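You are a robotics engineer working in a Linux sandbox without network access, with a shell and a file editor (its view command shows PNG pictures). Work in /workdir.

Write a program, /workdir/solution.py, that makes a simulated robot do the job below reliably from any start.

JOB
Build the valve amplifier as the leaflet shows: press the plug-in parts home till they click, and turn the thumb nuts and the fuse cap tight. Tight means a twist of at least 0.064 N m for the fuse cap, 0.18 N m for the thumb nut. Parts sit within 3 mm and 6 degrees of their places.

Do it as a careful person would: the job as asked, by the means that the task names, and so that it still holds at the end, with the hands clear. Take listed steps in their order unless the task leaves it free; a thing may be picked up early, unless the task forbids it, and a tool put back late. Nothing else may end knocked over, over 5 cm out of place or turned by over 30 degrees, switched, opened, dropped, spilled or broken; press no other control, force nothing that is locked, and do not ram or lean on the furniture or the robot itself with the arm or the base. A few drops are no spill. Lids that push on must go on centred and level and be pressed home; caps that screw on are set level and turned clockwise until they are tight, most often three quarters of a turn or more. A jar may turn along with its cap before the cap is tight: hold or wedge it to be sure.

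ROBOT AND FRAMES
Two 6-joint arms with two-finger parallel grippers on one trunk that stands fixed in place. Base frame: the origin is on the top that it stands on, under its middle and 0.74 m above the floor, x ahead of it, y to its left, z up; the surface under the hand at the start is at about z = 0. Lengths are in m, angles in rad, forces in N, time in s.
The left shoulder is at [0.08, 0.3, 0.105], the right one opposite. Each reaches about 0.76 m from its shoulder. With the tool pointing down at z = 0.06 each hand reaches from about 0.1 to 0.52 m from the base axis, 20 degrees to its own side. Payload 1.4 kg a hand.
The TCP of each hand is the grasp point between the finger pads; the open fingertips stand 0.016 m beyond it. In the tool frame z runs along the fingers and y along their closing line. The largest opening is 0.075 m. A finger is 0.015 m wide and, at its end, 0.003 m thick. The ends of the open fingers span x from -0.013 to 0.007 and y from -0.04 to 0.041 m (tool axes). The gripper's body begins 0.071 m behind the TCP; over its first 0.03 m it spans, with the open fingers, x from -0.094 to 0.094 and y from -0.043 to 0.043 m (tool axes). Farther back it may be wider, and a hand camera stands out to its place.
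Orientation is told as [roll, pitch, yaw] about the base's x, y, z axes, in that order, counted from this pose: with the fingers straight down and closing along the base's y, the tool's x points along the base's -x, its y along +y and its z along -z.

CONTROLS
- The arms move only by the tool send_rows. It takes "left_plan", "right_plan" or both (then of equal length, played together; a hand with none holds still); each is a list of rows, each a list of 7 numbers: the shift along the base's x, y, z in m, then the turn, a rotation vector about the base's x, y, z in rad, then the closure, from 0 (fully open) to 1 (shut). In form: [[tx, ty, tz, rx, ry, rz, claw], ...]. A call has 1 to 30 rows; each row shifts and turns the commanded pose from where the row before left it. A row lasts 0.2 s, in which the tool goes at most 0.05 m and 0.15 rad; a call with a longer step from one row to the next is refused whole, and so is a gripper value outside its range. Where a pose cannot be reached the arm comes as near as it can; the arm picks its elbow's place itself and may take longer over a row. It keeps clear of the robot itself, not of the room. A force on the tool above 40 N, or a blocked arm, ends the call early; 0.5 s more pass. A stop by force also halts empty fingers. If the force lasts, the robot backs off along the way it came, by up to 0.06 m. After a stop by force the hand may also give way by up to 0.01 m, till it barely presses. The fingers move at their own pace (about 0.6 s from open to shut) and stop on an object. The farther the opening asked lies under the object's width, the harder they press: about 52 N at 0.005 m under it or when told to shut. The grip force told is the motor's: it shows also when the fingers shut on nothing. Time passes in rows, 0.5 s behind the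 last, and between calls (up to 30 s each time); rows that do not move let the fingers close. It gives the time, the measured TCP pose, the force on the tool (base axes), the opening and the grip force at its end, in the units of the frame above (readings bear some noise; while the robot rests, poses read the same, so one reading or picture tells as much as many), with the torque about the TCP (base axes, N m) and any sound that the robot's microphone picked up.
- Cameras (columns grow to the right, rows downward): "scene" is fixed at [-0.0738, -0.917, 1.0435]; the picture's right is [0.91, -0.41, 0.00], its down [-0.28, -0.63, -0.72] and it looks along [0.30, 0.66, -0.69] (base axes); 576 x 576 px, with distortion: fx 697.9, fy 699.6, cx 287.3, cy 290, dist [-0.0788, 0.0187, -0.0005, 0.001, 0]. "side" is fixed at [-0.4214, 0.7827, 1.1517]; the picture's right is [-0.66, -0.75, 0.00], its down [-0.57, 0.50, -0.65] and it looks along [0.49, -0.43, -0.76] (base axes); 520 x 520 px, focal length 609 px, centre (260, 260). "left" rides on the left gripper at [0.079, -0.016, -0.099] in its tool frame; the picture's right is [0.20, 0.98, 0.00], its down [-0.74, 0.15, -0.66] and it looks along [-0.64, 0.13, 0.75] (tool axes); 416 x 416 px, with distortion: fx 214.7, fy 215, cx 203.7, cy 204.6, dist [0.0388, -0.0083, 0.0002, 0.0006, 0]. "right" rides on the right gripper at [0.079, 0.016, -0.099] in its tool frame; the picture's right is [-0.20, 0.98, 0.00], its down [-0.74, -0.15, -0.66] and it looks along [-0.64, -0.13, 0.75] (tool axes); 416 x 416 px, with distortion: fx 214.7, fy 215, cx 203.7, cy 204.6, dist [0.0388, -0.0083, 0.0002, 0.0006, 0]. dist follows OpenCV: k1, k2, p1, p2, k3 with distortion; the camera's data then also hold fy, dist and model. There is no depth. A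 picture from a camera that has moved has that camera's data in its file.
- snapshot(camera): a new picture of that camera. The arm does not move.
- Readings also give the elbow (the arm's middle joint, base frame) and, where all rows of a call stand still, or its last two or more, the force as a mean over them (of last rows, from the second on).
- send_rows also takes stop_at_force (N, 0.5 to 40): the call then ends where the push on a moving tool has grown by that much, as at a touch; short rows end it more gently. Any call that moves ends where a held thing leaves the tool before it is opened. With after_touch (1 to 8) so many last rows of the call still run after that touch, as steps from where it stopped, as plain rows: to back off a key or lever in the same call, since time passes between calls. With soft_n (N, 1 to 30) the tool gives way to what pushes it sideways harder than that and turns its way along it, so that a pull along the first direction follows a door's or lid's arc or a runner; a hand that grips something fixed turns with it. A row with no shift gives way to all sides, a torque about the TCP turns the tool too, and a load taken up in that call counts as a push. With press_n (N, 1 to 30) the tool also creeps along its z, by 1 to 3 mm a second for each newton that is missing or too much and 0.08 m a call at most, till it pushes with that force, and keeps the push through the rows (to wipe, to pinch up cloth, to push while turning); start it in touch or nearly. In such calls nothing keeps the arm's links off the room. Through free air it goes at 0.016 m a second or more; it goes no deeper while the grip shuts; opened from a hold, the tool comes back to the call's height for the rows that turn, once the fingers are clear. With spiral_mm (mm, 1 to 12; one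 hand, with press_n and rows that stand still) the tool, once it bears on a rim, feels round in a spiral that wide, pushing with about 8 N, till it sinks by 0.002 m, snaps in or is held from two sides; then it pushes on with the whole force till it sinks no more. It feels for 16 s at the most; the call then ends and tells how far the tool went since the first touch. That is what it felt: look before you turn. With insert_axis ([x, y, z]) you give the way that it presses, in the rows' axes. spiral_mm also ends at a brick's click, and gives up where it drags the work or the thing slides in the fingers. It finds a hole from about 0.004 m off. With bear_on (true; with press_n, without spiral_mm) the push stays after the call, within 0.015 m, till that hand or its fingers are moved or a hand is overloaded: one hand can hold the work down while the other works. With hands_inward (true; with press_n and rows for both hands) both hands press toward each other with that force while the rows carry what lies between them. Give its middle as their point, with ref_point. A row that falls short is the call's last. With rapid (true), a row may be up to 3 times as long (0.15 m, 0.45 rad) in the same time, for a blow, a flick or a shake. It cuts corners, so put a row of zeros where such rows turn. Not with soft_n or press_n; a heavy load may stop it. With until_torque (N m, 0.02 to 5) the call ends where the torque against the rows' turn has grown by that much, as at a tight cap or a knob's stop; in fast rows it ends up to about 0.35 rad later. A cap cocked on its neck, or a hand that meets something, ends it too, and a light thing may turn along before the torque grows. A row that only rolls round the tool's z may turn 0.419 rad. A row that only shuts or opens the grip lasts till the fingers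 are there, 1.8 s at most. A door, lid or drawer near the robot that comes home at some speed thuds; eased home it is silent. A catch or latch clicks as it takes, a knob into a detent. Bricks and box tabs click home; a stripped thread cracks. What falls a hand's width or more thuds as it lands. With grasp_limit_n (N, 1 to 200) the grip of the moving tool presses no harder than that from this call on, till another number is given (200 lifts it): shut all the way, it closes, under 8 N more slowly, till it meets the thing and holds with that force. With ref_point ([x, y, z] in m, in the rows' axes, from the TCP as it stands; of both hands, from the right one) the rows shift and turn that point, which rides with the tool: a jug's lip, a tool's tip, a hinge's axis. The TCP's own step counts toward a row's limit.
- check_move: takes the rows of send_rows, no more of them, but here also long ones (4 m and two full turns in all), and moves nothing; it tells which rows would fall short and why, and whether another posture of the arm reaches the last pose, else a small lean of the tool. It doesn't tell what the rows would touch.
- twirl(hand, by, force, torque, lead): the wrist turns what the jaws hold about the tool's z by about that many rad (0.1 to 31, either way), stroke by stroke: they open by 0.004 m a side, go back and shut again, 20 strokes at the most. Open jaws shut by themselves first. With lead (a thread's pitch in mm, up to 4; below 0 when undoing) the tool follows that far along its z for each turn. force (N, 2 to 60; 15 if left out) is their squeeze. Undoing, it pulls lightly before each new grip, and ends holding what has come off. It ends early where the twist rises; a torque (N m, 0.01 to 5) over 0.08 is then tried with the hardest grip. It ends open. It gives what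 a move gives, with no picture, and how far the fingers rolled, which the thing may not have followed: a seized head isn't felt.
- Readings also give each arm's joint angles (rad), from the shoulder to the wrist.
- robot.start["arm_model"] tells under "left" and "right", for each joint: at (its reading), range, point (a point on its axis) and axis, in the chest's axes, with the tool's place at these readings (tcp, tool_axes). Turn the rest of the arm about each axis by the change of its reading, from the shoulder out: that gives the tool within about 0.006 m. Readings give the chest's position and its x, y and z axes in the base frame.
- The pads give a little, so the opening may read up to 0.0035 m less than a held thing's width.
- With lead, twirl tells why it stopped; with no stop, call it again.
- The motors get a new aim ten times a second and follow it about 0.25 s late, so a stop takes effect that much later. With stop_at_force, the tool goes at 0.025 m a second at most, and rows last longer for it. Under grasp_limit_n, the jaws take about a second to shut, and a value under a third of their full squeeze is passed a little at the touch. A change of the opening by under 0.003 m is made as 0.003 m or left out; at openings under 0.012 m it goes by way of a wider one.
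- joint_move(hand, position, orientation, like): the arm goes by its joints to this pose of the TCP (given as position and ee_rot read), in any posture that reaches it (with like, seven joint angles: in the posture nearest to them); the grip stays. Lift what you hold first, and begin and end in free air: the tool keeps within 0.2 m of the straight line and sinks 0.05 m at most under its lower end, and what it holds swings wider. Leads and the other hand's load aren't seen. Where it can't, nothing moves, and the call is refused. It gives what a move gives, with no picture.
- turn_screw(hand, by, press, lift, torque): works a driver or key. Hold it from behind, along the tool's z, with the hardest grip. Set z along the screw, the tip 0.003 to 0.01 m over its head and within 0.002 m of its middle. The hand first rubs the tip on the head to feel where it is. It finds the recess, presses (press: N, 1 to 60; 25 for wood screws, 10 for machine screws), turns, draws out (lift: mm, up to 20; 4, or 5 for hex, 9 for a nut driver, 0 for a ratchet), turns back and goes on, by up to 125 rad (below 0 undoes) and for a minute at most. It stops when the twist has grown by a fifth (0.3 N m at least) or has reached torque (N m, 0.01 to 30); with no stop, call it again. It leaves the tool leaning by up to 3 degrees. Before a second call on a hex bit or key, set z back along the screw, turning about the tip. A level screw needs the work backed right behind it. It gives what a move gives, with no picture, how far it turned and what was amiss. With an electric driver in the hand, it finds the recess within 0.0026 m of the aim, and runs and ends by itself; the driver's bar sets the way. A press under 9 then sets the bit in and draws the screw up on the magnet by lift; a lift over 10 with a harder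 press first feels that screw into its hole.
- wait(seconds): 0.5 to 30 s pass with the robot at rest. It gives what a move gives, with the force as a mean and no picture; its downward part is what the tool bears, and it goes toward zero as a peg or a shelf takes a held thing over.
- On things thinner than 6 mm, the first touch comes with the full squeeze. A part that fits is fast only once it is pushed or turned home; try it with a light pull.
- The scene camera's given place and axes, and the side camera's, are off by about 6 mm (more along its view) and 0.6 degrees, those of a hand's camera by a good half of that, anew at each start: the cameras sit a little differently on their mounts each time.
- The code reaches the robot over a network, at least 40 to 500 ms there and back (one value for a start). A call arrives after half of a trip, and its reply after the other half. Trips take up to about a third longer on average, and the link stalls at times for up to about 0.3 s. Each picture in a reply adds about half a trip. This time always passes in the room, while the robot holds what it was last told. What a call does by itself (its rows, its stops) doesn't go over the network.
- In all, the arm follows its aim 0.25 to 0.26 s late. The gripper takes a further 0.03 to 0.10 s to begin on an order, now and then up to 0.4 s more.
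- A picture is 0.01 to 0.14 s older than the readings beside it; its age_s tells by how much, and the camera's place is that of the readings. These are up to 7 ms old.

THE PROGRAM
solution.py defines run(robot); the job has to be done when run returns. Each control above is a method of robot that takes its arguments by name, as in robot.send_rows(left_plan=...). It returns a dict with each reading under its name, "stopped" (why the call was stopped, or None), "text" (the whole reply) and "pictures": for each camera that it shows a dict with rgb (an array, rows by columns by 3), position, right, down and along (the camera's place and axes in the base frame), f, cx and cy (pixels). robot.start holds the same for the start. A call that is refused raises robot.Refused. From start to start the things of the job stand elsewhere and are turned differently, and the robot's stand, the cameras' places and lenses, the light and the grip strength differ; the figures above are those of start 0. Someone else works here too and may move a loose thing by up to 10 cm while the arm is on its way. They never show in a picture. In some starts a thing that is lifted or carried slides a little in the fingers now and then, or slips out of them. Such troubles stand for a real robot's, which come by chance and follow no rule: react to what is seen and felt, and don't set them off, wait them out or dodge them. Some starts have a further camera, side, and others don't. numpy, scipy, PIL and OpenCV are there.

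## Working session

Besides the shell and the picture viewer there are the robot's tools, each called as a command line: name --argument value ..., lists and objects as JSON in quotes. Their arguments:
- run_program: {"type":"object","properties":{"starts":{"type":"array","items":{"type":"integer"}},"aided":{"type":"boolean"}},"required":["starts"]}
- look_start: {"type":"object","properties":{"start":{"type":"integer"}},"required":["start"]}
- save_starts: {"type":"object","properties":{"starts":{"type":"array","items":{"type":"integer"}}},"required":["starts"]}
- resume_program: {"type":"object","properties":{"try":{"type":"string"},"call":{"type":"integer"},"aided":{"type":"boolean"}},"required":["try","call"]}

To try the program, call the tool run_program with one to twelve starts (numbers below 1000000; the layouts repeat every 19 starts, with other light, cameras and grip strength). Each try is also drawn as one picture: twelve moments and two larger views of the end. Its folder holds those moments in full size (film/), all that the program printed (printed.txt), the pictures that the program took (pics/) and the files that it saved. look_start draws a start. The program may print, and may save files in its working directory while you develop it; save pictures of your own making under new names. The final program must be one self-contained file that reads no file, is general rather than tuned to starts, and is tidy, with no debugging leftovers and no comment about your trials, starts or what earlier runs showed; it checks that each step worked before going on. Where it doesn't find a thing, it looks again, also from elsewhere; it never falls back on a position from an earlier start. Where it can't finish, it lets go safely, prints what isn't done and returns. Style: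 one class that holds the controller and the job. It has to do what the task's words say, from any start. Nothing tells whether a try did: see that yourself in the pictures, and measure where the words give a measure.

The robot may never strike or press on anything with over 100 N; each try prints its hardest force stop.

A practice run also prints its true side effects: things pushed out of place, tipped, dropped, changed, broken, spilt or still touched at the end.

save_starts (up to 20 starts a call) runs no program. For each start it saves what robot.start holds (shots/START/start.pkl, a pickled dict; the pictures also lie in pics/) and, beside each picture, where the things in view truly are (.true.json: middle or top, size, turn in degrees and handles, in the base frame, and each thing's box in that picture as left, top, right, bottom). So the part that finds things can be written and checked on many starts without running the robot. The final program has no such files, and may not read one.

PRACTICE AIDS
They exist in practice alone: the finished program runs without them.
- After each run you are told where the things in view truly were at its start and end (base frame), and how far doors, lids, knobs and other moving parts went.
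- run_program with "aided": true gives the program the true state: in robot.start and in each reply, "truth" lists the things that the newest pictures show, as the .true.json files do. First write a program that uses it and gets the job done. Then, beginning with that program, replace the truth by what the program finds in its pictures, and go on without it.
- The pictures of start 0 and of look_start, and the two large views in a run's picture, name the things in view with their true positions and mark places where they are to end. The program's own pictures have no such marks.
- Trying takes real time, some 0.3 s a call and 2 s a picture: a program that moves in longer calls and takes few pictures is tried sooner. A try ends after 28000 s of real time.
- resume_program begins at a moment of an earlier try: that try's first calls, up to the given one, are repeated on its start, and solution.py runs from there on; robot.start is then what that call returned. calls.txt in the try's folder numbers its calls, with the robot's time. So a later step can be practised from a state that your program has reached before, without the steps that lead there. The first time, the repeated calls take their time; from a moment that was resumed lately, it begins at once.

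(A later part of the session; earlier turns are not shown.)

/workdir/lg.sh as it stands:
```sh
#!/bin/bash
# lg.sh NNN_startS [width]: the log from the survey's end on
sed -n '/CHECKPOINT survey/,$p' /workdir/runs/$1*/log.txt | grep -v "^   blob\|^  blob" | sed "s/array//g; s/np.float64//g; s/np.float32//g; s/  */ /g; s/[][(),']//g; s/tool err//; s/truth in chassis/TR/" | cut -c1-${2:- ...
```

```bash
cd /workdir; cat src/70_fit* src/80_job*
```

```text
    # ------------------------------------------------------------ fitting

    def sight(self, hand):
        """Looks, and trims the arm's place so that the chassis is where the camera sees it."""
        view, arm = self.look(hand), self.arms[hand]
        fit = fit_edges(self.chassis, [view], self.about(self.chassis), view.T, [.005] * 3 + [.0012] * 3, (5, 3, 2, 2))
        self.note("sight", hand, fit)
        if fit.share > .45:
            correction = self.chassis.T @ inverse(fit.T)
            arm.trim, view.T = correction @ arm.trim, correction @ view.T
            self.read(self.reply)
        return view

    def aim_at(self, hand, seat):
        """The tool's pose, nearest to its present one, that puts the held part at this pose."""
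        arm = self.arms[hand]
        side = arm.load.T[:3, 0]
        if arm.load.kind == "guard":
            side = seat[:3, 0] * np.sign(seat[:3, 0] @ side)
        return along(seat[:3, 2], seat[:3, 3], side) @ inverse(arm.grip)

    def height(self, hand):
        """The height of the held part's foot, or of the empty hand's TCP."""
        return (self.arms[hand].load.T if self.arms[hand].load else self.tool(hand))[2, 3]

    def bring(self, hand, place, whim):
        """Takes the held part to hover over its place, turned so that the hand has room all the way down; whim varies that turn."""
        arm = self.arms[hand]
        kind = arm.load.kind
        tools = place @ spins(kind, 90) @ inverse(arm.grip)
        rates, tools = self.rate_place(hand, kind, tools, slack=True), shift(z=PARTS[kind].over + .014) @ tools
        rates += .1 * abs(np.nan_to_num(self.reach(hand, tools)[:, 5])) + whim * self.random.random(len(rates))
        self.note("bring", kind, round(rates.min(), 1))
        if np.isinf(rates.min()):
            raise RuntimeError(f"the {hand} hand has no room at the {kind}'s place")
        self.park(OTHER[hand])
        self.travel(hand, self.reach(hand, tools[rates.argmin()]), rest=2)
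        for hover in (.008, .004):
            self.check_load(hand, self.sight(hand))
            T = self.aim_at(hand, shift(z=PARTS[kind].over + hover) @ place)
            self.glide(hand, T, pace=.4, rest=1)
        self.settle(hand, T, arm.grip[2, 3], .5 * MM)

    def lower(self, hand, T, floor):
        """Lets the held part down till it bears on something or its foot is at floor, and gives its height.

        T is the tool's pose with the foot at height zero.
        """
        goal = self.height(hand)
        while goal > floor and self.height(hand) < goal + 2.3 * MM:
            goal -= 2 * MM
            if not self.drive(hand, [self.reach_or_fail(hand, shift(z=goal) @ T)], pace=.15, rest=1, touch=True):
                break
        return self.height(hand)

    def rub(self, hand, place, ahead, sweep):
        """Slides the held part to and fro on what it bears on, lane by lane; tells whether it got lower."""
        arm, T, level = self.arms[hand], self.aim_at(hand, place), self.height(hand)
        across, pulls, give = np.cross(Z, ahead), [2., 2.], 1.6 * MM
        for count, lane in enumerate((0, .2, -.2, -.4, 0, .4, .6, .2, -.3, -.6, -.8, -.4, .4, .8, 1, -1)):
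            spot = sweep * ((-1) ** count * (1 + count / 24) * ahead + lane * across)
            way = unit(spot - (arm.load.T - place)[:3, 3] * [1, 1, 0])
            self.bear(hand, pose(None, spot + level * Z) @ T, pulls[count % 2] * way - 10 * Z, pace=.2)
            end = (arm.load.T - place)[:3, 3]
            self.slid(count, pulls[count % 2], end @ ahead, end @ across, end[2] - level)
            pulls[count % 2] = np.clip(pulls[count % 2] + 300 * (spot - end) @ way, 0, 8)
            if end[2] < level - give and not self.clicked:
                if self.slide_down(hand, place) < level - 2.5 * MM or self.is_down(hand):
                    return True
                give = level - end[2] + .6 * MM       # it was the arm that gave
            if self.clicked:
                return True
        return False

    def is_down(self, hand):
        return self.clicked or self.height(hand) < PARTS[self.arms[hand].load.kind].rest + .003

    def slide_down(self, hand, place):
        """Takes a part that has entered its place down till it bears on something, and gives its height."""
        T, spec = self.aim_at(hand, place), PARTS[self.arms[hand].load.kind]
        if spec.rest + .009 < self.height(hand) and spec.over == spec.entry:
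            self.glide(hand, shift(z=spec.rest + .006) @ T, rest=1, stop_at_force=25)
        return self.lower(hand, T, spec.rest - .009)

    def feel_in(self, hand, place, attempt):
        """Sets the held part down beside the mouth of its place and works it in; tells whether it got down."""
        T, spec = self.aim_at(hand, place), PARTS[self.arms[hand].load.kind]
        ahead = unit(T[:3, 0] * [1, 1, 0])
        beside, deep = pose(None, -spec.sweep * ahead) @ T, spec.entry - (.009 if spec.glass else .0035)
        self.glide(hand, shift(z=(spec.over if spec.glass else spec.entry) + .003) @ beside, pace=.3, rest=1)
        entered = self.lower(hand, beside, deep - .003) < deep
        self.trace(hand, "set down", place)
        if entered:
            self.slide_down(hand, place)
        for count, way in enumerate((ahead, np.cross(Z, ahead), -np.cross(Z, ahead), -ahead)):
            if ((entered and not attempt) or count or self.clicked) and self.is_down(hand):
                return True
            if not self.rub(hand, place, way, spec.sweep * (1 + attempt / 4)):
                return False
            self.trace(hand, "lower", place)
        return self.is_down(hand)

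    def press(self, hand, T, forces, tip):
        """Bears down ever harder with the point tip beyond the TCP, till something clicks; T is the tool's pose at no height."""
        for force in forces:
            if not self.clicked and self.arms[hand].force[2] < 32:
                self.bear(hand, shift(z=self.tool(hand)[2, 3] - T[2, 3]) @ T, -force * Z, tip)
                self.trace(hand, "press %d" % force, T)
        return self.clicked

    def release(self, hand, place):
        """Eases off, lets the part go where it is, and lifts the hand clear of it."""
        item = self.arms[hand].load
        self.drive(hand, [self.posture(hand)], pace=.3)
        item.T, item.fitted = along(Z, place[:3, 3] + PARTS[item.kind].seat * Z, item.T[:3, 0]), True
        self.let_go(hand, shift(z=clearing(item.kind)) @ self.tool(hand), .012)

    def withdraw(self, hand):
        """Eases off and lifts the held part out of its place."""
        self.drive(hand, [self.posture(hand)], pace=.3)
        rise = PARTS[self.arms[hand].load.kind].over + .012 - self.height(hand)
        self.glide(hand, shift(z=max(rise, .006)) @ self.tool(hand), pace=.3, rest=1)

    def insert(self, hand, place):
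        """Puts the held part into its place, presses it home if it is a plug-in part, and lets it go."""
        arm = self.arms[hand]
        item, spec = arm.load, PARTS[arm.load.kind]
        for attempt in range(4):
            self.bring(hand, place, .3 * attempt)
            self.clicked = False
            down = self.feel_in(hand, place, attempt)
            self.trace(hand, "felt %s" % down, place)
            if spec.fix == "press" and (down or spec.glass):
                self.press(hand, self.aim_at(hand, place), (12, 18, 23, 28, 32, 36), inverse(self.tool(hand)) @ item.T[:, 3])
            if self.clicked or (down and not spec.glass):
                return self.release(hand, place)
            self.withdraw(hand)
        raise RuntimeError(f"the {item.kind} does not go into its place")

    def push_home(self, item, place):
        """Presses with both fingertips on the top of a part that has not clicked yet."""
        spec, top = PARTS[item.kind], 2 * item.shape.middle[2]
        leans = np.array([0, -8, -15, 8, 16]) * DEG
        tools = (place @ turns()[:, None] @ np.array([grasp(spec.seat + top, lean, .016) for lean in leans])).reshape(-1, 4, 4)
        width = .5 * spec.width
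        rates = [self.rate_lines(hand, shifts(Z, (-.004, .02)) @ tools[:, None], width, [item]) + np.tile(4 * abs(leans), 24) for hand in HANDS]
        if np.isinf(np.min(rates)):
            raise RuntimeError(f"no hand has room to press the {item.kind}")
        side, k = np.unravel_index(np.argmin(rates), np.shape(rates))
        hand, T = HANDS[side], tools[k]
        self.park(OTHER[hand])
        self.set_fingers(hand, width)
        self.travel(hand, self.reach(hand, shift(z=.02) @ T), rest=2)
        self.sight(hand)
        self.glide(hand, shift(z=.008) @ T, rest=1)
        self.settle(hand, shift(z=.008) @ T, .016)
        self.lower(hand, shift(z=-T[2, 3]) @ T, T[2, 3] - .012)
        self.press(hand, T, (15, 21, 27, 32, 36, 40), [0, 0, .016, 1])
        self.drive(hand, [self.posture(hand)], pace=.3)
        self.glide(hand, shift(z=.02) @ T)
        if not self.clicked:
            raise RuntimeError(f"the {item.kind} does not click home")

    def plan_strokes(self, item, place):
        """The hand and its poses on the longest clear stroke clockwise round a nut or cap at height zero."""
        spec, best = PARTS[item.kind], Record(cost=np.inf)
        grasps, costs = top_grasps(item.kind)
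        for hand, (held, cost) in itertools.product(HANDS, zip(grasps, costs)):
            tools = place @ turns(72)[::-1] @ held
            rates = self.rate_lines(hand, shifts(Z, (spec.seat, spec.seat + .008)) @ tools[:, None], spec.width + .012, [item])
            roll = self.reach(hand, shift(z=spec.seat) @ tools)[:, 5]
            good = (rates < 2) & (abs(np.roll(roll, -1) - roll) < .5)
            for first in np.nonzero(good & ~np.roll(good, 1))[0]:
                some = (first + np.arange(np.argmin(np.roll(good, -first)))) % 72
                total = 60 / len(some) + cost / 2 + rates[some].mean()
                if total < best.cost:
                    best = Record(cost=total, hand=hand, tools=tools[some], lean=held)
        if np.isinf(best.cost):
            raise RuntimeError(f"no hand has room to turn the {item.kind}")
        return best

    def twist(self, hand, tools, thread, pace):
        """Turns the hand through these poses; tells whether it met the twist asked for, which may show as slipping fingers."""
        for some in np.array_split(tools, len(tools) // 25 + 1):
            done = self.drive(hand, self.reach(hand, some), pace=pace, touch=True, until_torque=thread.torque)
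            if not done or self.arms[hand].torque[2] > thread.torque + .05:
                return True
        return False

    def tighten(self, item, place):
        """Turns a nut or cap clockwise, stroke by stroke, till it has twice withstood more than the twist asked for."""
        spec, plan = PARTS[item.kind], self.plan_strokes(item, place)
        hand, arm, thread = plan.hand, self.arms[plan.hand], THREADS[item.kind]
        self.note("strokes", hand, (5 * len(plan.tools), tw(plan.lean)))
        self.park(OTHER[hand])
        arm.claw = 1 - (spec.width + .012) / OPEN
        self.travel(hand, self.reach(hand, self.leant(hand, shift(z=spec.rest + .022) @ plan.tools[0])), rest=2)
        self.sight(hand)
        self.close_in(hand, shift(z=spec.rest) @ plan.tools[0])
        turned, stops = 0., 0
        while True:
            tools = shift(z=max(spec.rest - turned / (2 * np.pi) * thread.pitch, spec.seat)) @ plan.tools
            self.set_fingers(hand, 0, grasp_limit_n=thread.squeeze)
            if abs(arm.width - spec.width) > .003:
                raise RuntimeError(f"the {hand} hand misses the {item.kind} that it is to turn")
            met = self.twist(hand, tools[1:11] if stops else tools[1:], thread, .5 if stops else 1)
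            steps = int(np.argmax(tools[:, :3, 0] @ self.tool(hand)[:3, 0]))
            self.stroke(hand, item, not met, steps * 5, tools[steps])
            if abs(arm.width - spec.width) > .003:
                raise RuntimeError(f"the {hand} hand slipped off the {item.kind}")
            turned, stops = turned + steps * 5 * DEG, (stops + 1) * met
            self.drive(hand, [self.reach(hand, tools[steps])], pace=.5)
            self.set_fingers(hand, spec.width + .012)
            if stops == 2 or turned > 2 * np.pi * ((spec.rest - spec.seat) / thread.pitch + 4):
                break
            self.drive(hand, self.reach(hand, tools[steps::-1]), rest=1)
            self.settle(hand, tools[0], tries=1)
        self.glide(hand, self.leant(hand, shift(z=spec.rest + .022) @ plan.tools[steps]))
        if stops < 2:
            raise RuntimeError(f"the {item.kind} does not get tight")
    # ------------------------------------------------------------ the job

    def do_step(self, kind, number):
        """Fits one part; where an earlier attempt has got it into its place, only makes it fast."""
        place = self.chassis.T @ shift(*PARTS[kind].places[number])
        item = self.fitted.get((kind, number))
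        if item is None:
            hand = self.fetch(kind, place)
            item = self.arms[hand].load
            self.insert(hand, place)
            self.fitted[kind, number] = item
        if PARTS[kind].fix == "screw":
            self.tighten(item, place)
        elif PARTS[kind].fix == "press" and not self.clicked:
            self.push_home(item, place)

    def free_hands(self):
        """Brings both arms back from whatever they were at: empty fingers draw back, and a held part is set down."""
        self.reply = self.read(self.robot.wait(seconds=1))
        for hand, arm in self.arms.items():
            if not self.holds(hand):
                arm.load = None
                if arm.claw == 1:
                    self.set_fingers(hand, min(arm.width + .014, OPEN))
                back = self.reach(hand, self.tool(hand) @ shifts(-Z, (.015, .03)))
                if not self.is_clear(hand, [self.posture(hand)], .02) and joint_margin(back).min() > 0:
                    self.drive(hand, back, pace=.5)
        for hand, arm in self.arms.items():
            if arm.load:
                self.park(OTHER[hand])
                self.set_down(hand)

    def recover(self):
        """Frees the hands, and looks for the part that they were at."""
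        self.free_hands()
        if self.in_work is not None and not self.in_work.fitted:
            self.search(self.in_work)
        self.in_work = None

    def persist(self, action, *arguments, attempts=10):
        """Tries something again and again, with a recovery after each failure."""
        for attempt in range(attempts):
            try:
                if attempt:
                    self.recover()
                return action(*arguments)
            except Exception as trouble:
                self.note("TROUBLE", "", trouble)
                print(f"Trouble: {trouble}.")
        raise RuntimeError("too many failures")

    def run(self):
        steps = list(STEPS)
        try:
            for action in (self.find_chassis, self.calibrate, self.survey):
                self.persist(action)
            while steps:
                self.persist(self.do_step, *steps[0])
                steps.pop(0)
        except RuntimeError:
            print("Not done:", ", ".join(f"{kind} {number + 1}" for kind, number in steps))
        for action, arguments in ((self.free_hands, ()), (self.park, ("left",)), (self.park, ("right",))):
            try:
                action(*arguments)
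            except Exception as trouble:
                print(f"Trouble: {trouble}.")


def run(robot):
    Builder(robot).run()
```

```bash
cd /workdir; cat dev/devlib.py dev/xlib.py dev/x14.py dev/x15.py
```

```text
# ======== development only
import pickle, time, json
np.set_printoptions(precision=1, suppress=True, linewidth=200)
class Spy:
    def __init__(s, robot):
        s._r = robot; s.Refused=getattr(robot,'Refused',KeyError); s.start = robot.start; s.calls = []; s.n = 0; s.last = robot.start; s.f = open('calls_log.txt', 'w')
    def __getattr__(s, name):
        f = getattr(s._r, name)
        def g(**kw):
            o = f(**kw); s.n += 1; s.last = o
            opts = {k: (v if not k.endswith('_plan') else len(v)) for k, v in kw.items()}
            extra = [l for l in o.get('text', '').split('\n') if not l.startswith(('left', 'right', 'chest', 't:'))]
            odd=[l for l in extra if name!='snapshot' and not l.startswith(('stops so far','heard: snap')) and 'torque grew' not in l and l.strip()]
            if odd: log('   TEXT n',s.n,name,str(odd)[:300])
            print(s.n, 't=%s' % o.get('t'), name, opts, o.get('stopped'), extra if name != 'snapshot' else '', file=s.f, flush=True)
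            return o
        return g
LOG = open('log.txt', 'w')
def log(*a): print(*a, file=LOG, flush=True)
def mm(T): return (np.asarray(T)[:3, 3] * 1e3).round(1)
def tw(T): d = to_twist(T); return np.r_[d[:3] / DEG, d[3:] * 1e3].round(1)
class Stream:
    def __init__(s, name): s.f = open(name, 'wb'); s.n = 0
    def append(s, d): pickle.dump(d, s.f); s.f.flush(); s.n += 1
    def __len__(s): return s.n
class Dev(Builder):
    reply = None
    def __init__(s, robot):
        s.views = Stream('views.pkl'); s.lags = []; s.truth = robot.start.get('truth'); s.tag = ''
        super().__init__(Spy(robot)); s.reply = robot.start
    def look(s, camera):
        v = super().look(camera); o = s.robot.last; s.truth = o.get('truth')
        s.views.append(dict(tag=s.tag, n=s.robot.n, camera=camera, rgb=o['pictures'][camera]['rgb'], lens=vars(v.lens), T=v.T, mat=v.mat, mask=np.packbits(v.mask), truth=s.truth,
                            arms={h: dict(motor=a.motor, way=a.way, width=a.width, tool=s.tool(h), grip=a.grip, load=a.load and a.load.kind, mount=a.model.mount) for h, a in s.arms.items()},
                            things=[(t.kind, t.T) for t in s.things]))
        return v
    def drive(s, hand, *legs, **kw):
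        a = s.arms[hand]; m0, w0 = a.motor, a.way; r = super().drive(hand, *legs, **kw)
        s.lags.append(dict(hand=hand, m0=m0, w0=w0, m1=a.motor, w1=a.way, done=r, n=s.robot.n, err=legs[-1][-1] - s.posture(hand), load=a.load and a.load.kind, F=a.force, M=a.torque, kw=kw)); return r
    def save(s):
        pickle.dump(dict(lags=s.lags), open('dev.pkl', 'wb'))
    def state(s):
        return dict(arms={h: {**vars(a), 'model': vars(a.model), 'load': [id(t) for t in s.things].index(id(a.load)) if a.load else None} for h, a in s.arms.items()},
                    things=[{k: v for k, v in vars(t).items() if k not in ('shape','rivals')} for t in s.things], fitted={k:[id(t) for t in s.things].index(id(v)) for k,v in s.fitted.items()}, cameras=s.cameras, mats=s.mats, lenses={k: vars(l) for k, l in s.lenses.items()})
    def checkpoint(s, name):
        pickle.dump(s.state(), open(f'state_{name}.pkl', 'wb')); log('CHECKPOINT', name, 'call', s.robot.n)
    def restore(s, path):
        d = pickle.load(open(path, 'rb')); s.things = [Record(**{'fitted':False,'known_end':False,'gain':0,'rivals':[],**t}, shape=SHAPES[t['kind']]) for t in d['things']]; s.cameras = d['cameras']; s.lenses = {k: Record(**l) for k, l in d['lenses'].items()}
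        s.chassis = [t for t in s.things if t.kind == 'chassis'][0]; s.room = [t for t in s.things if t.kind == 'room'][0]; s.mats = d.get('mats', s.mats)
        s.fitted={k:s.things[i] for k,i in d.get('fitted',{}).items()}
        for h, a in d['arms'].items():
            s.arms[h] = Record(**{**a, 'model': Record(**a['model']), 'load': None if a['load'] is None else s.things[a['load']]})
def guarded(b, f):
    import traceback
    t = time.time()
    try: f(b)
    except Exception: traceback.print_exc(); log(traceback.format_exc())
    finally: b.save(); print('wall %.0f cpu %.0f calls %d pics %d' % (time.time() - t, time.process_time(), b.robot.n, len(b.views)))
def _note(s, what, kind, fit):
    if what=='blob': return log('  blob', kind.grid[kind.cells].mean(0)[:2]*1e3, int(kind.area*1e6), fit and (fit.kind, int(fit.gain), round(fit.density,2), round(float(fit.T[2,2]))))
    if what=='TROUBLE':
        import traceback; return log('TROUBLE n',s.robot.n,fit,[f.name for f in traceback.extract_tb(fit.__traceback__)][1:])
    if not hasattr(fit,'motion'): return log('  ', what, kind, fit)
    log('  ', what, kind, tw(fit.motion), '%.2f' % fit.share, fit.count)
def _trace(s, hand, what, place, peek=False):
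    a = s.arms[hand]; r = s.reply; t = None
    if not a.load: return log(what,'n',s.robot.n,'z %.1f'%(s.height(hand)*1e3),'F',a.force,'clicked',s.clicked)
    if what.startswith('press'): place=s.place
    s.place=place
    if peek and a.load and s.truth is not None and hasattr(s, 'F'):
        if s.robot.last.get('truth') is None or 'pictures' not in s.robot.last or not s.robot.last['pictures']: s.look(hand)
        t = truth_of(s, a.load.kind, centre(a.load))
    p = apply(inverse(s.chassis.T), place[:3, 3]) * [1, 1, 0] * 1e3
    log(what, 'n', s.robot.n, 'mid', apply(inverse(s.chassis.T), centre(a.load)) * 1e3 - p if a.load else '', 'TR', t and (t[1] - p, t[5], t[7]), 'F', a.force, 'M', np.round(a.torque * 100), 'w %.1f' % (a.width * 1e3),
        [l[:200] for l in r['text'].split('\n') if not l.startswith(('left', 'right', 'chest', 't:'))] or '')
Dev.note = _note; Dev.trace = _trace
def _slid(s, count, pull, x, y, z): print('[%.1fN %.1f %.1f %.1f]' % (pull, x * 1e3, y * 1e3, z * 1e3), end='', file=LOG, flush=True)
Dev.slid = _slid
def _stroke(s, hand, item, done, deg, T):
    a=s.arms[hand]; r=s.reply; log('   stroke',deg,'done',done,'err',tw(inverse(T)@s.tool(hand)),'F',a.force,'M',np.round(a.torque*100),'w %.1f'%(a.width*1e3),r['stopped'] or '',[l for l in r['text'].split('\n') if l.startswith('heard')] or '')
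Dev.stroke=_stroke
NAMES={'ceramic fuse':'fuse','output transformer':'transformer','valve guard':'guard','rectifier valve':'rectifier','screening can':'can','fluted knob':'knob','thumb nut':'nut'}
def truth_things(b,start):
    tr=json.load(open(f'/workdir/shots/{start}/pics/000_scene.true.json'))['things']; c=tr[0]
    F=b.chassis.T@inverse(planar(*c['centre'][:2],c['yaw']*DEG)); b.F=F; out=[]
    for t in tr[1:]:
        k=NAMES.get(t['name'],t['name']); s=SHAPES[k]
        T=pose(None,t['centre'])@turn(Z,t['yaw']*DEG)
        if t['tilt']>45: T=T@turn(Y,np.pi/2)
        out.append(thing(k,F@T@shift(*-s.middle)))
    return out
def truth_of(b,kind,near):
    L=[t for t in (b.truth or []) if NAMES.get(t['name'],t['name'])==kind]
    if not L: return None
    t=min(L,key=lambda t:np.linalg.norm(apply(b.F,t['centre'])-near)); c=b.truth[0]
    C=inverse(planar(*c['centre'][:2],c['yaw']*DEG)) if 'chassis' in c['name'] else inverse(b.chassis.T)@b.F
    return 'truth in chassis',apply(C,t['centre'])*1e3,'world',apply(b.F,t['centre'])*1e3,'tilt',t['tilt'],'yaw',t['yaw'],t.get('foot_top_z')
def rolls(T,h,n=24,tilts=(0,)):
    return np.array([T@turn(Z,a)@shift(z=h)@turn(Y,t*DEG)@DOWN for t in tilts for a in np.arange(n)*2*np.pi/n])
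def choose(b,hand,poses,lift,width,skip,rollpref=0):
    steps=np.array([[shift(z=z)@T for z in np.linspace(.005,lift,4)] for T in poses]); q=b.reach(hand,steps)
    gap=b.clearance(hand,q,b.surroundings(skip),width,None,b.balls(OTHER[hand])).min(1)
    sc=np.minimum(gap,.012)+.004*np.minimum(joint_margin(q).min(1),.2)-.001*abs(np.nan_to_num(q[:,0,5])-rollpref)
    k=int(np.argmax(sc))
    if gap[k]<.001: raise RuntimeError('no grasp')
    return poses[k]
def st(b,hand,tag,T=None):
    a=b.arms[hand]; r=b.reply
    log(tag,'n',b.robot.n,'tool',mm(inverse(b.chassis.T)@b.tool(hand)) if T is None else ('err',tw(inverse(T)@b.tool(hand))),'F',a.force,'M',np.round(a.torque*100),'w %.1f'%(a.width*1e3),'g',r[hand+'_grip_force'],
        [l[:250] for l in r['text'].split('\n') if not l.startswith(('left','right','chest','t:'))] or '')
def pick_up(b,hand,it,h,force,lift=.06,w=None):
    b.tag='pick '+it.kind; w=w or min(OPEN,2*it.shape.half[0]+.025)
    G=choose(b,hand,rolls(it.T,h),lift,w,[it]); b.arms[hand].claw=1-w/OPEN
    b.travel(hand,b.reach(hand,shift(z=lift)@G),rest=2); v=b.look(hand)
    f=fit_edges(it,[v],b.about(it),it.T,[0,0,0,.005,.005,.001],(10,6,3,2)); log('fit',it.kind,tw(f.motion),'%.2f'%f.share,f.count)
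    G=f.T@inverse(it.T)@G; it.T=f.T
    b.glide(hand,G,rest=1); st(b,hand,'at',G); b.settle(hand,G); st(b,hand,'settled',G); b.look(hand)
    b.set_fingers(hand,0,grasp_limit_n=force); st(b,hand,'shut',G); a=b.arms[hand]; a.load=it; a.grip=inverse(b.tool(hand))@it.T; log('grip',tw(a.grip@inverse(DOWN@shift(z=-h))))
    a.grip=DOWN@shift(z=-h); b.glide(hand,shift(z=lift)@G,rest=2); st(b,hand,'lifted'); in_hand(b,hand)
    if b.reply['stopped']: raise RuntimeError('lost')
def in_hand(b,hand,v=None):
    a=b.arms[hand]; v=v or b.look(hand); T=b.tool(hand)
    f=fit_edges(a.load,[v],b.about(a.load),T,[.01,.03,0,.002,.001,.001],(8,5,3,2)); log('in hand',tw(f.motion),'%.2f'%f.share,f.count,'model',apply(inverse(b.chassis.T),centre(a.load))*1e3,'world',centre(a.load)*1e3,truth_of(b,a.load.kind,centre(a.load)))
    return f
def sight(b,hand):
    v=b.look(hand); f=fit_edges(b.chassis,[v],b.about(b.chassis),v.T,[.01]*3+[.002]*3,(5,3,2,2)); a=b.arms[hand]
    M=b.chassis.T@inverse(f.T); T=b.tool(hand); log('sight',tw(inverse(T)@M@T),'%.2f'%f.share,f.count); a.trim=M@a.trim; v.T=M@v.T; b.read(b.reply); return v
def hover(b,hand,S,up,rollpref=0):
    a=b.arms[hand]; it=a.load; b.tag='place '+it.kind; h=a.grip[2,3]
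    G=choose(b,hand,rolls(S,h),up,a.width+.012,[it],rollpref); b.travel(hand,b.reach(hand,shift(z=up+.008)@G)); b.glide(hand,shift(z=up)@G,rest=2)
    in_hand(b,hand,sight(b,hand)); b.settle(hand,shift(z=up)@G); st(b,hand,'hover',shift(z=up)@G); return G
def let_go(b,hand,up=.035):
    a=b.arms[hand]; it=a.load; b.set_fingers(hand,min(OPEN,a.width+.014)); a.load=None; st(b,hand,'opened')
    T=shift(z=up)@b.tool(hand); b.glide(hand,T,rest=2); st(b,hand,'away',T); b.look(hand); log(truth_of(b,it.kind,centre(it))); a.trim=np.eye(4)
def find(b,kind,k=0): return [t for t in b.things if t.kind==kind][k]
def spot(b,x,y,z): return b.chassis.T@shift(x*MM,y*MM,z*MM)
def lying_truth(b,start):
    P=truth_things(b,start)
    for t in P:
        if abs(t.T[2,2])<.5:
            c=centre(t); ax=t.T[:3,2]
            if 'valve' in t.kind: ax=-t.T[:3,1]
            if t.kind=='capacitor': ax=-ax
            t.T=along(ax,c,Z)@shift(*-t.shape.middle)
    return P
def near(b,kind,x,y): return min([t for t in b.things if t.kind==kind],key=lambda t:np.hypot(*(centre(t)[:2]-[x,y])))
def place_of(b,kind,k): return b.chassis.T@shift(*PARTS[kind].places[k])

def setup16(b):
    b.restore('/workdir/runs/006_start16/state_cal.pkl'); b.things+=lying_truth(b,16)
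    b.things+=[thing('leaflet',shift(.58,-.07,0)@turn(Y,.4)),thing('rack',planar(.3475,.245,np.pi/2))]
def scan(b,h,P,span=4,step=.8):
    a=b.arms[h]; K=PARTS[a.load.kind]; b.check_load(h,b.sight(h)); b.glide(h,b.aim_at(h,shift(z=K.entry+.004)@P),rest=1); b.check_load(h,b.sight(h)); b.trace(h,'above',P)
    T0=b.aim_at(h,shift(z=K.entry+.004)@P); c=np.zeros(3); last=None
    for ax in (0,1):
        u=unit(T0[:3,ax]*[1,1,0]); res=[]; good=[]
        for d in np.arange(-span,span+.01,step):
            T=shift(*(c+u*d*MM))@T0; b.glide(h,T,rest=1); b.settle(h,T,a.grip[2,3],.4*MM,1); p0=(a.load.T-P)[:3,3]
            b.glide(h,shift(z=-.008)@b.tool(h),pace=.15,rest=1,touch=True); p=(a.load.T-P)[:3,3]; dz=(b.height(h)-K.entry)*1e3
            res.append('%.1f,%.1f:%.1f'%(p0@u*1e3,p0@np.cross(Z,u)*1e3,dz)); good.append((dz,p0@u))
            b.glide(h,shift(z=K.entry+.004-b.height(h))@b.tool(h))
        log('scan',ax,' '.join(res)); g=np.array(good); m=g[:,0]<g[:,0].min()+1.2; c=c+u*g[m,1].mean()
    T=shift(*c)@T0; b.glide(h,T,rest=1); b.settle(h,T,a.grip[2,3],.4*MM,2); b.look(h); b.trace(h,'best',P)
def press_test(b,h,P,zs=(3,1,-2,-5,-8,-11)):
    a=b.arms[h]; it=a.load; K=PARTS[it.kind]; T=shift(z=-b.height(h))@b.tool(h)
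    for z in zs:
        ok=b.glide(h,shift(z=K.seat+z*MM)@T,pace=.2,rest=2,touch=True); b.trace(h,'press %.0f'%z,P)
        if not ok or 'heard' in b.reply['text']: break
    b.glide(h,shift(z=b.height(h))@T,rest=1); b.let_go(h,shift(z=.05)@b.tool(h)); b.look(h); log(truth_of(b,it.kind,centre(it))); a.trim=np.eye(4)
def sweep(b,h,G,a0,a1,z0,z1,**kw):
    n=int(abs(a1-a0)/.15)+1
    P=np.array([shift(z=z0+(z1-z0)*k/n)@G@turn(Z,a0+(a1-a0)*k/n) for k in range(1,n+1)]); q=b.reach(h,P); assert (joint_margin(q-b.arms[h].model.zero)>0).all(),q
    r=b.drive(h,q,**kw); return r
def tr(b,h,it): b.look(h); t=truth_of(b,it.kind,centre(it)); log('   ',t and (t[1],t[5],t[7],t[8]))
import os
def start_no(): 
    c=os.getcwd(); return int(c.split('start')[-1]) if 'start' in c else int(os.environ.get('ST',0))
def setF(b,robot):
    c=(robot.start.get('truth') or [None])[0]
    if c: b.F=b.chassis.T@inverse(planar(*c['centre'][:2],c['yaw']*DEG))
def step(b,kind,k):
    log('=====',kind,k,'t',b.reply['t']); b.tag=kind; b.checkpoint('%s%d'%(kind.replace(' ',''),k))
    try: b.do_step(kind,k)
    except RuntimeError as e:
        log('TROUBLE',e); print(kind,k,e)
        if 'where it was' not in str(e): raise
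        b.do_step(kind,k)
    if hasattr(b,'F'): tr(b,min(HANDS,key=lambda h:np.linalg.norm(b.tool(h)[:3,3]-centre(b.fitted[kind,k]))),b.fitted[kind,k])

_step=Builder.do_step
def do_step(b,kind,k):
    log('=====',kind,k,'t',b.robot.last.get('t') or b.reply['t']); b.tag=kind
    if not os.path.exists('state_%s%d.pkl'%(kind.replace(' ',''),k)): b.checkpoint('%s%d'%(kind.replace(' ',''),k))
    _step(b,kind,k)
    if hasattr(b,'F'): tr(b,min(HANDS,key=lambda h:np.linalg.norm(b.tool(h)[:3,3]-centre(b.fitted[kind,k]))),b.fitted[kind,k])
_survey=Builder.survey
def survey(b):
    first=not hasattr(b,'surveyed'); b.surveyed=1; b.tag='survey'
    if first: setF(b,b.robot)
    V=_survey(b); log('SURVEY',{k:b.surplus(k) for k in PARTS if b.surplus(k)})
    if first: b.checkpoint('survey')
    return V
Dev.do_step=do_step; Dev.survey=survey
def job(b): b.run(); print('fitted',len(b.fitted))
def run(robot): guarded(Dev(robot), job)

_step=Builder.do_step
def do_step(b,kind,k):
    log('=====',kind,k,'t',b.robot.last.get('t') or b.reply['t']); b.tag=kind
    if not os.path.exists('state_%s%d.pkl'%(kind.replace(' ',''),k)): b.checkpoint('%s%d'%(kind.replace(' ',''),k))
    _step(b,kind,k)
    if hasattr(b,'F'): tr(b,min(HANDS,key=lambda h:np.linalg.norm(b.tool(h)[:3,3]-centre(b.fitted[kind,k]))),b.fitted[kind,k])
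_survey=Builder.survey
def survey(b):
    first=not hasattr(b,'surveyed'); b.surveyed=1; b.tag='survey'
    if first: setF(b,b.robot)
    V=_survey(b); log('SURVEY',{k:b.surplus(k) for k in PARTS if b.surplus(k)})
    if first: b.checkpoint('survey')
    return V
Dev.do_step=do_step; Dev.survey=survey
def job(b): b.run(); print('fitted',len(b.fitted))
def run(robot): guarded(Dev(robot), job)

STEPS[:]=[s for s in STEPS if s in (('transformer',0),('nut',0),('fuse',0),('fuse cap',0),('guard',0),('nut',2),('knob',0),('knob',1))]
_bring=Builder.bring
def bring(b,hand,place,whim):
    a=b.arms[hand]; key=(a.load.kind,round(place[0,3],3),round(place[1,3],3)); done=b.__dict__.setdefault('dropped',set())
    if key not in done:
        done.add(key); R=np.random.default_rng(start_no()*100+len(done)); k=a.load.kind
        for _ in range(20):
            up=R.uniform(.005,.06); ang=R.uniform(-55,55)*(k!='guard'); T=shift(z=up)@b.tool(hand)@turn(Y,ang*DEG)
            if k in('fuse','guard'): T=shift(*R.uniform(-.07,.07,2))@T
            q=b.reach(hand,T)
            if joint_margin(q-a.model.zero)>.05 and b.clearance(hand,[q],b.surroundings(),None,b.load_balls(a.load,a.grip),b.other_balls(hand))[0]>.01:
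                b.travel(hand,q); break
        b.set_fingers(hand,min(a.width+.02,OPEN)); b.send(hand,[np.zeros(6)]*6); b.set_fingers(hand,0); b.look(hand)
        log('DROPPED',k,'up %.0f ang %.0f'%(up*1e3,ang),centre(a.load)*1e3,truth_of(b,k,centre(a.load)))
        raise RuntimeError('test drop')
    return _bring(b,hand,place,whim)
Dev.bring=bring
import builtins
def print(*a,**k):
    if 'file' in k or not str(a[0]).startswith('Trouble'): builtins.print(*a,**k)
```

```bash
cd /workdir; ls runs | grep 031; ./lg.sh 031_start97 220 | grep -n "nut\|stroke\|DROP\|TROUBLE\|TR " | head -80
```

```text
031_start100
031_start104
031_start105
031_start110
031_start95
031_start96
031_start97
031_start98
9:DROPPED transformer up 53 ang 48  446. -220.3 98.6 TR 394. 200. 21. world  460.2 -241.7 21.  tilt 0 yaw -156.0 0.0 0.042
10:TROUBLE n 119 test drop do_step do_step insert bring
22:set down n 154 mid  0.6 -0.2 121.5 TR None F  8.2 5.9 -2.2 M -7. -3. 4. w 55.5 
23:felt True n 160 mid  0.2 0. 71.9 TR None F -1.8 -0.9 -2.4 M -16. -4. -3. w 55.5 
25:===== nut 0 t 344.1
26:CHECKPOINT nut0 call 164
27: fits nut {left: 2 1.5 right: 3 2.0}
28: route nut left 1.6
29: locate nut 3.13 1.0
30: pick fit nut -0. 0. 0. -0.4 0.8 0.1 0.77 98
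31: in hand nut  0. -0.1 0. -0.4 0.1 -0.8 0.74 65
32:DROPPED nut up 15 ang -19 125.1 -16.3 49.  None
33:TROUBLE n 179 test drop do_step do_step insert bring
34:===== nut 0 t 414.1
35: fits nut {left: 2 1.5 right: 3 2.0}
36: route nut left 1.6
37: locate nut 2.75 1.0
38: pick fit nut -0. -0. 0. -0.6 0.4 0.  0.75 99
39: in hand nut -0. -0.1 -0. -1. -0.1 -0.3 0.64 58
40: bring nut 1.8
42: in hand nut -0. -0.4 -0. -0.8 -0.3 -0.4 0.72 65
44: in hand nut -0. -0.4 -0. -0.7 -0.2 -0.5 0.63 65
45:set down n 223 mid  -1.6 0. 111.6 TR None F  5.4 -4.3 5.8 M 9. 6. 5. w 24.5 
46:2.0N -1.1 -0.6 -0.42.0N -4.1 0.3 -0.73.1N 2.7 -0.4 -1.8lower n 232 mid  0.7 -0.4 99.8 TR None F  4.9 -5.4 5.6 M 9. 5. 7. w 24.5 
47:felt True n 232 mid  0.7 -0.4 99.8 TR None F  4.9 -5.4 5.6 M 9. 5. 7. w 24.5 
48: strokes left 230  0. 172. 0. 0. 0. 19.
50: stroke 225 done True err  0.7 0. -1.1 -0.4 0.5 0.1 F  5.3 -4.8 2.1 M -10. -2. 10. w 24.5 
51:TROUBLE n 250 the left hand misses the nut that it is to turn do_step do_step tighten
52:===== nut 0 t 501.1
53: strokes left 230  0. 172. 0. 0. 0. 19.
55: stroke 225 done True err  0.9 0. -1. -0.3 -0.1 -0.3 F  5.4 -3.8 0.7 M -8. 2. 4. w 24.5 
56: stroke 225 done True err  0.1 0.1 -1. 1.3 -0.1 -0.1 F  3.3 -4. 4.3 M -15. -1. 9. w 24.5 
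57:TROUBLE n 275 the left hand misses the nut that it is to turn do_step do_step tighten
58:===== nut 0 t 555.8
59: strokes left 230  0. 172. 0. 0. 0. 19.
61: stroke 225 done True err -0. 0. -0.8 -0.7 -1.4 0.5 F  0.3 -1.4 -2.6 M -12. 2. 3. w 24.5 
62: stroke 225 done True err  0.5 -0.2 -1. 0.7 0. -0.  F  1.5 -2.7 0.8 M -7. 1. 9. w 24.5 
63: stroke 225 done True err  0.6 -0.1 -1.2 1.8 -0.7 -1.3 F -2.7 1. -4.2 M -6. -1. 7. w 24.5 
64: stroke 225 done True err  0.4 -0.2 -0.9 1. -0.7 -0.9 F  0.6 -1.2 -1.2 M -10. 2. 5. w 24.5 
65: stroke 225 done True err  0.5 -0.3 -0.5 0.7 -0.5 -1.9 F  1.5 -2.9 3.6 M -12. -5. 7. w 24.5 
66: stroke 225 done True err  0.9 -0. -0.7 0.9 -0.2 -0.4 F  0.3 -0.6 -3.2 M -7. 4. 9. w 24.5 
67: stroke 225 done True err  0.4 0.2 -1. 1. -0.2 -1.2 F  5. -5. 1.5 M -2. -3. 4. w 24.5 
68: stroke 225 done True err  0.4 0.2 -0.9 0.1 -0.4 -0.8 F  0.8 -1.5 2.  M -9. 0. 7. w 24.5 
69: stroke 225 done True err  0.2 0.3 -1. 0.5 -0.3 -1.7 F  3.9 -4.7 5.7 M -13. -1. 11. w 24.5 
70: stroke 225 done True err  0.8 -0.4 -1.2 1.4 -0.7 -2.  F  2. -4.1 1.7 M -8. 1. 12. w 24.5 
71: stroke 225 done True err  0.7 -0.1 -1.2 1. -0.6 -1.6 F  4.9 -6.4 1.6 M -5. 3. 6. w 24.5 
72: stroke 225 done True err  0.4 -0. -0.7 2.1 -0.9 -0.6 F  4.1 -6. 4.6 M -6. 0. 7. w 24.5 
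73: stroke 225 done True err  0.4 0.2 -0.9 1. -0.2 -0.2 F  6.4 -6.3 3.  M -4. 10. 7. w 24.5 
74: stroke 225 done True err  0.5 -0. -1.1 1. -0.7 -0.2 F  6.7 -6.2 1.4 M -6. 1. 5. w 24.5 
75: stroke 225 done True err  0.6 -0.3 -1.1 -0. -0.4 -1.  F  5.2 -5.1 1.9 M -10. 0. 6. w 24.5 
76: stroke 225 done True err  0.5 -0.1 -0.9 0.4 -0.1 0.1 F -2.7 2.2 0.1 M -7. 1. 3. w 24.5 
77: stroke 225 done True err -0. 0. -1. 0.6 -0.7 -0.9 F  3.6 -4.3 5.  M -7. 6. 9. w 24.5 
78:TROUBLE n 414 the nut does not get tight do_step do_step tighten
79:===== nut 0 t 909.0
80: strokes left 230  0. 172. 0. 0. 0. 19.
82: stroke 225 done True err -0.1 0. -0.5 -0.1 -1.3 0.4 F  3.3 -3.7 1.1 M -6. -2. 8. w 24.5 
83: stroke 225 done True err  0.6 -0.1 -1.1 0.6 -0.2 -0.6 F  4.1 -3.9 2.6 M -10. 1. 7. w 24.5 
84: stroke 225 done True err  0.4 -0.2 -1.1 1.5 -0.8 -0.8 F  6. -6.1 2.3 M -7. 0. 4. w 24.5 
85: stroke 225 done True err  0.7 0.1 -1.2 -0.2 -0.8 -0.8 F  4.2 -5.2 1.6 M -8. 2. 7. w 24.5 
86: stroke 225 done True err  0.6 -0.2 -1.2 0.4 -0. -0.9 F  6. -6.2 2.  M -5. 1. 9. w 24.5 
87: stroke 225 done True err  0.3 0.2 -1.2 0.4 -0.8 -0.3 F  5.4 -5.3 2.5 M -8. -3. 6. w 24.5 
88: stroke 225 done True err  0.5 0. -1. 0.5 -0.6 -0.8 F -4. 3. 0. M -6. 0. 7. w 24.5 
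89: stroke 225 done True err  0.6 0.2 -0.9 0.6 -0. -2.  F  5.4 -6.8 3.3 M -3. 6. 5. w 24.5 
90: stroke 225 done True err  0.7 0.1 -1.2 0.3 -1. -1.  F  5. -4.7 1.  M -9. -1. 5. w 24.5 
91: stroke 225 done True err  1.2 0. -1.1 0.3 0.1 -0.9 F  6. -6.3 1.7 M -5. 2. 2. w 24.5 
92: stroke 225 done True err  0.6 -0. -1.1 1. -0.2 -0.2 F  5.9 -6.1 3.2 M -8. -3. 11. w 24.5 
93: stroke 225 done True err -0. 0.4 -1.2 0.9 -0.1 -0.7 F  4.9 -4.3 5.2 M -15. 2. 14. w 24.5 
94: stroke 225 done True err  0.7 -0.6 -1. 1.1 -0.3 -1.4 F  5.8 -6.4 1.4 M -8. -2. 6. w 24.5 
95: stroke 225 done True err  0.7 0.2 -1.2 0.9 -0.1 -1.  F  5.5 -7. 2.2 M -5. -2. 8. w 24.5 
96: stroke 225 done True err  0.9 0.1 -1.2 0.7 -0. -0.5 F  6. -6.5 1.2 M -6. -2. 8. w 24.8 
97: stroke 225 done True err  0.5 -0.3 -0.8 0.8 -0.1 -0.7 F  5.5 -6.9 1.3 M -6. -4. 8. w 24.5 
98: stroke 225 done True err  0.6 -0.1 -1. 1.1 -0.7 -0.2 F  5.5 -5.2 3.  M -3. 4. 7. w 24.5 
99:TROUBLE n 550 the nut does not get tight do_step do_step tighten
100:===== nut 0 t 1263.2
101: strokes left 230  0. 172. 0. 0. 0. 19.
103: stroke 225 done True err  0.5 0.1 -0.8 -0.1 -0.1 0.6 F  6.1 -5.7 1.8 M -8. -2. 6. w 24.5 
104: stroke 225 done True err  0.7 0. -1.1 0. 0.2 -0.6 F  5. -5. 2.1 M -10. 1. 6. w 24.5 
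106: stroke 75 done False err  0. 0.8 -2.4 -0.3 -0.3 -3.7 F -0.9 0.5 -0.1 M  2. -1. -2. w 12.7 stopped in row 11 left hand: the held thing left the tool; the commanded pose is now the measured one 
107:TROUBLE n 576 the left hand slipped off the nut do_step do_step tighten
108:===== nut 0 t 1327.6
```

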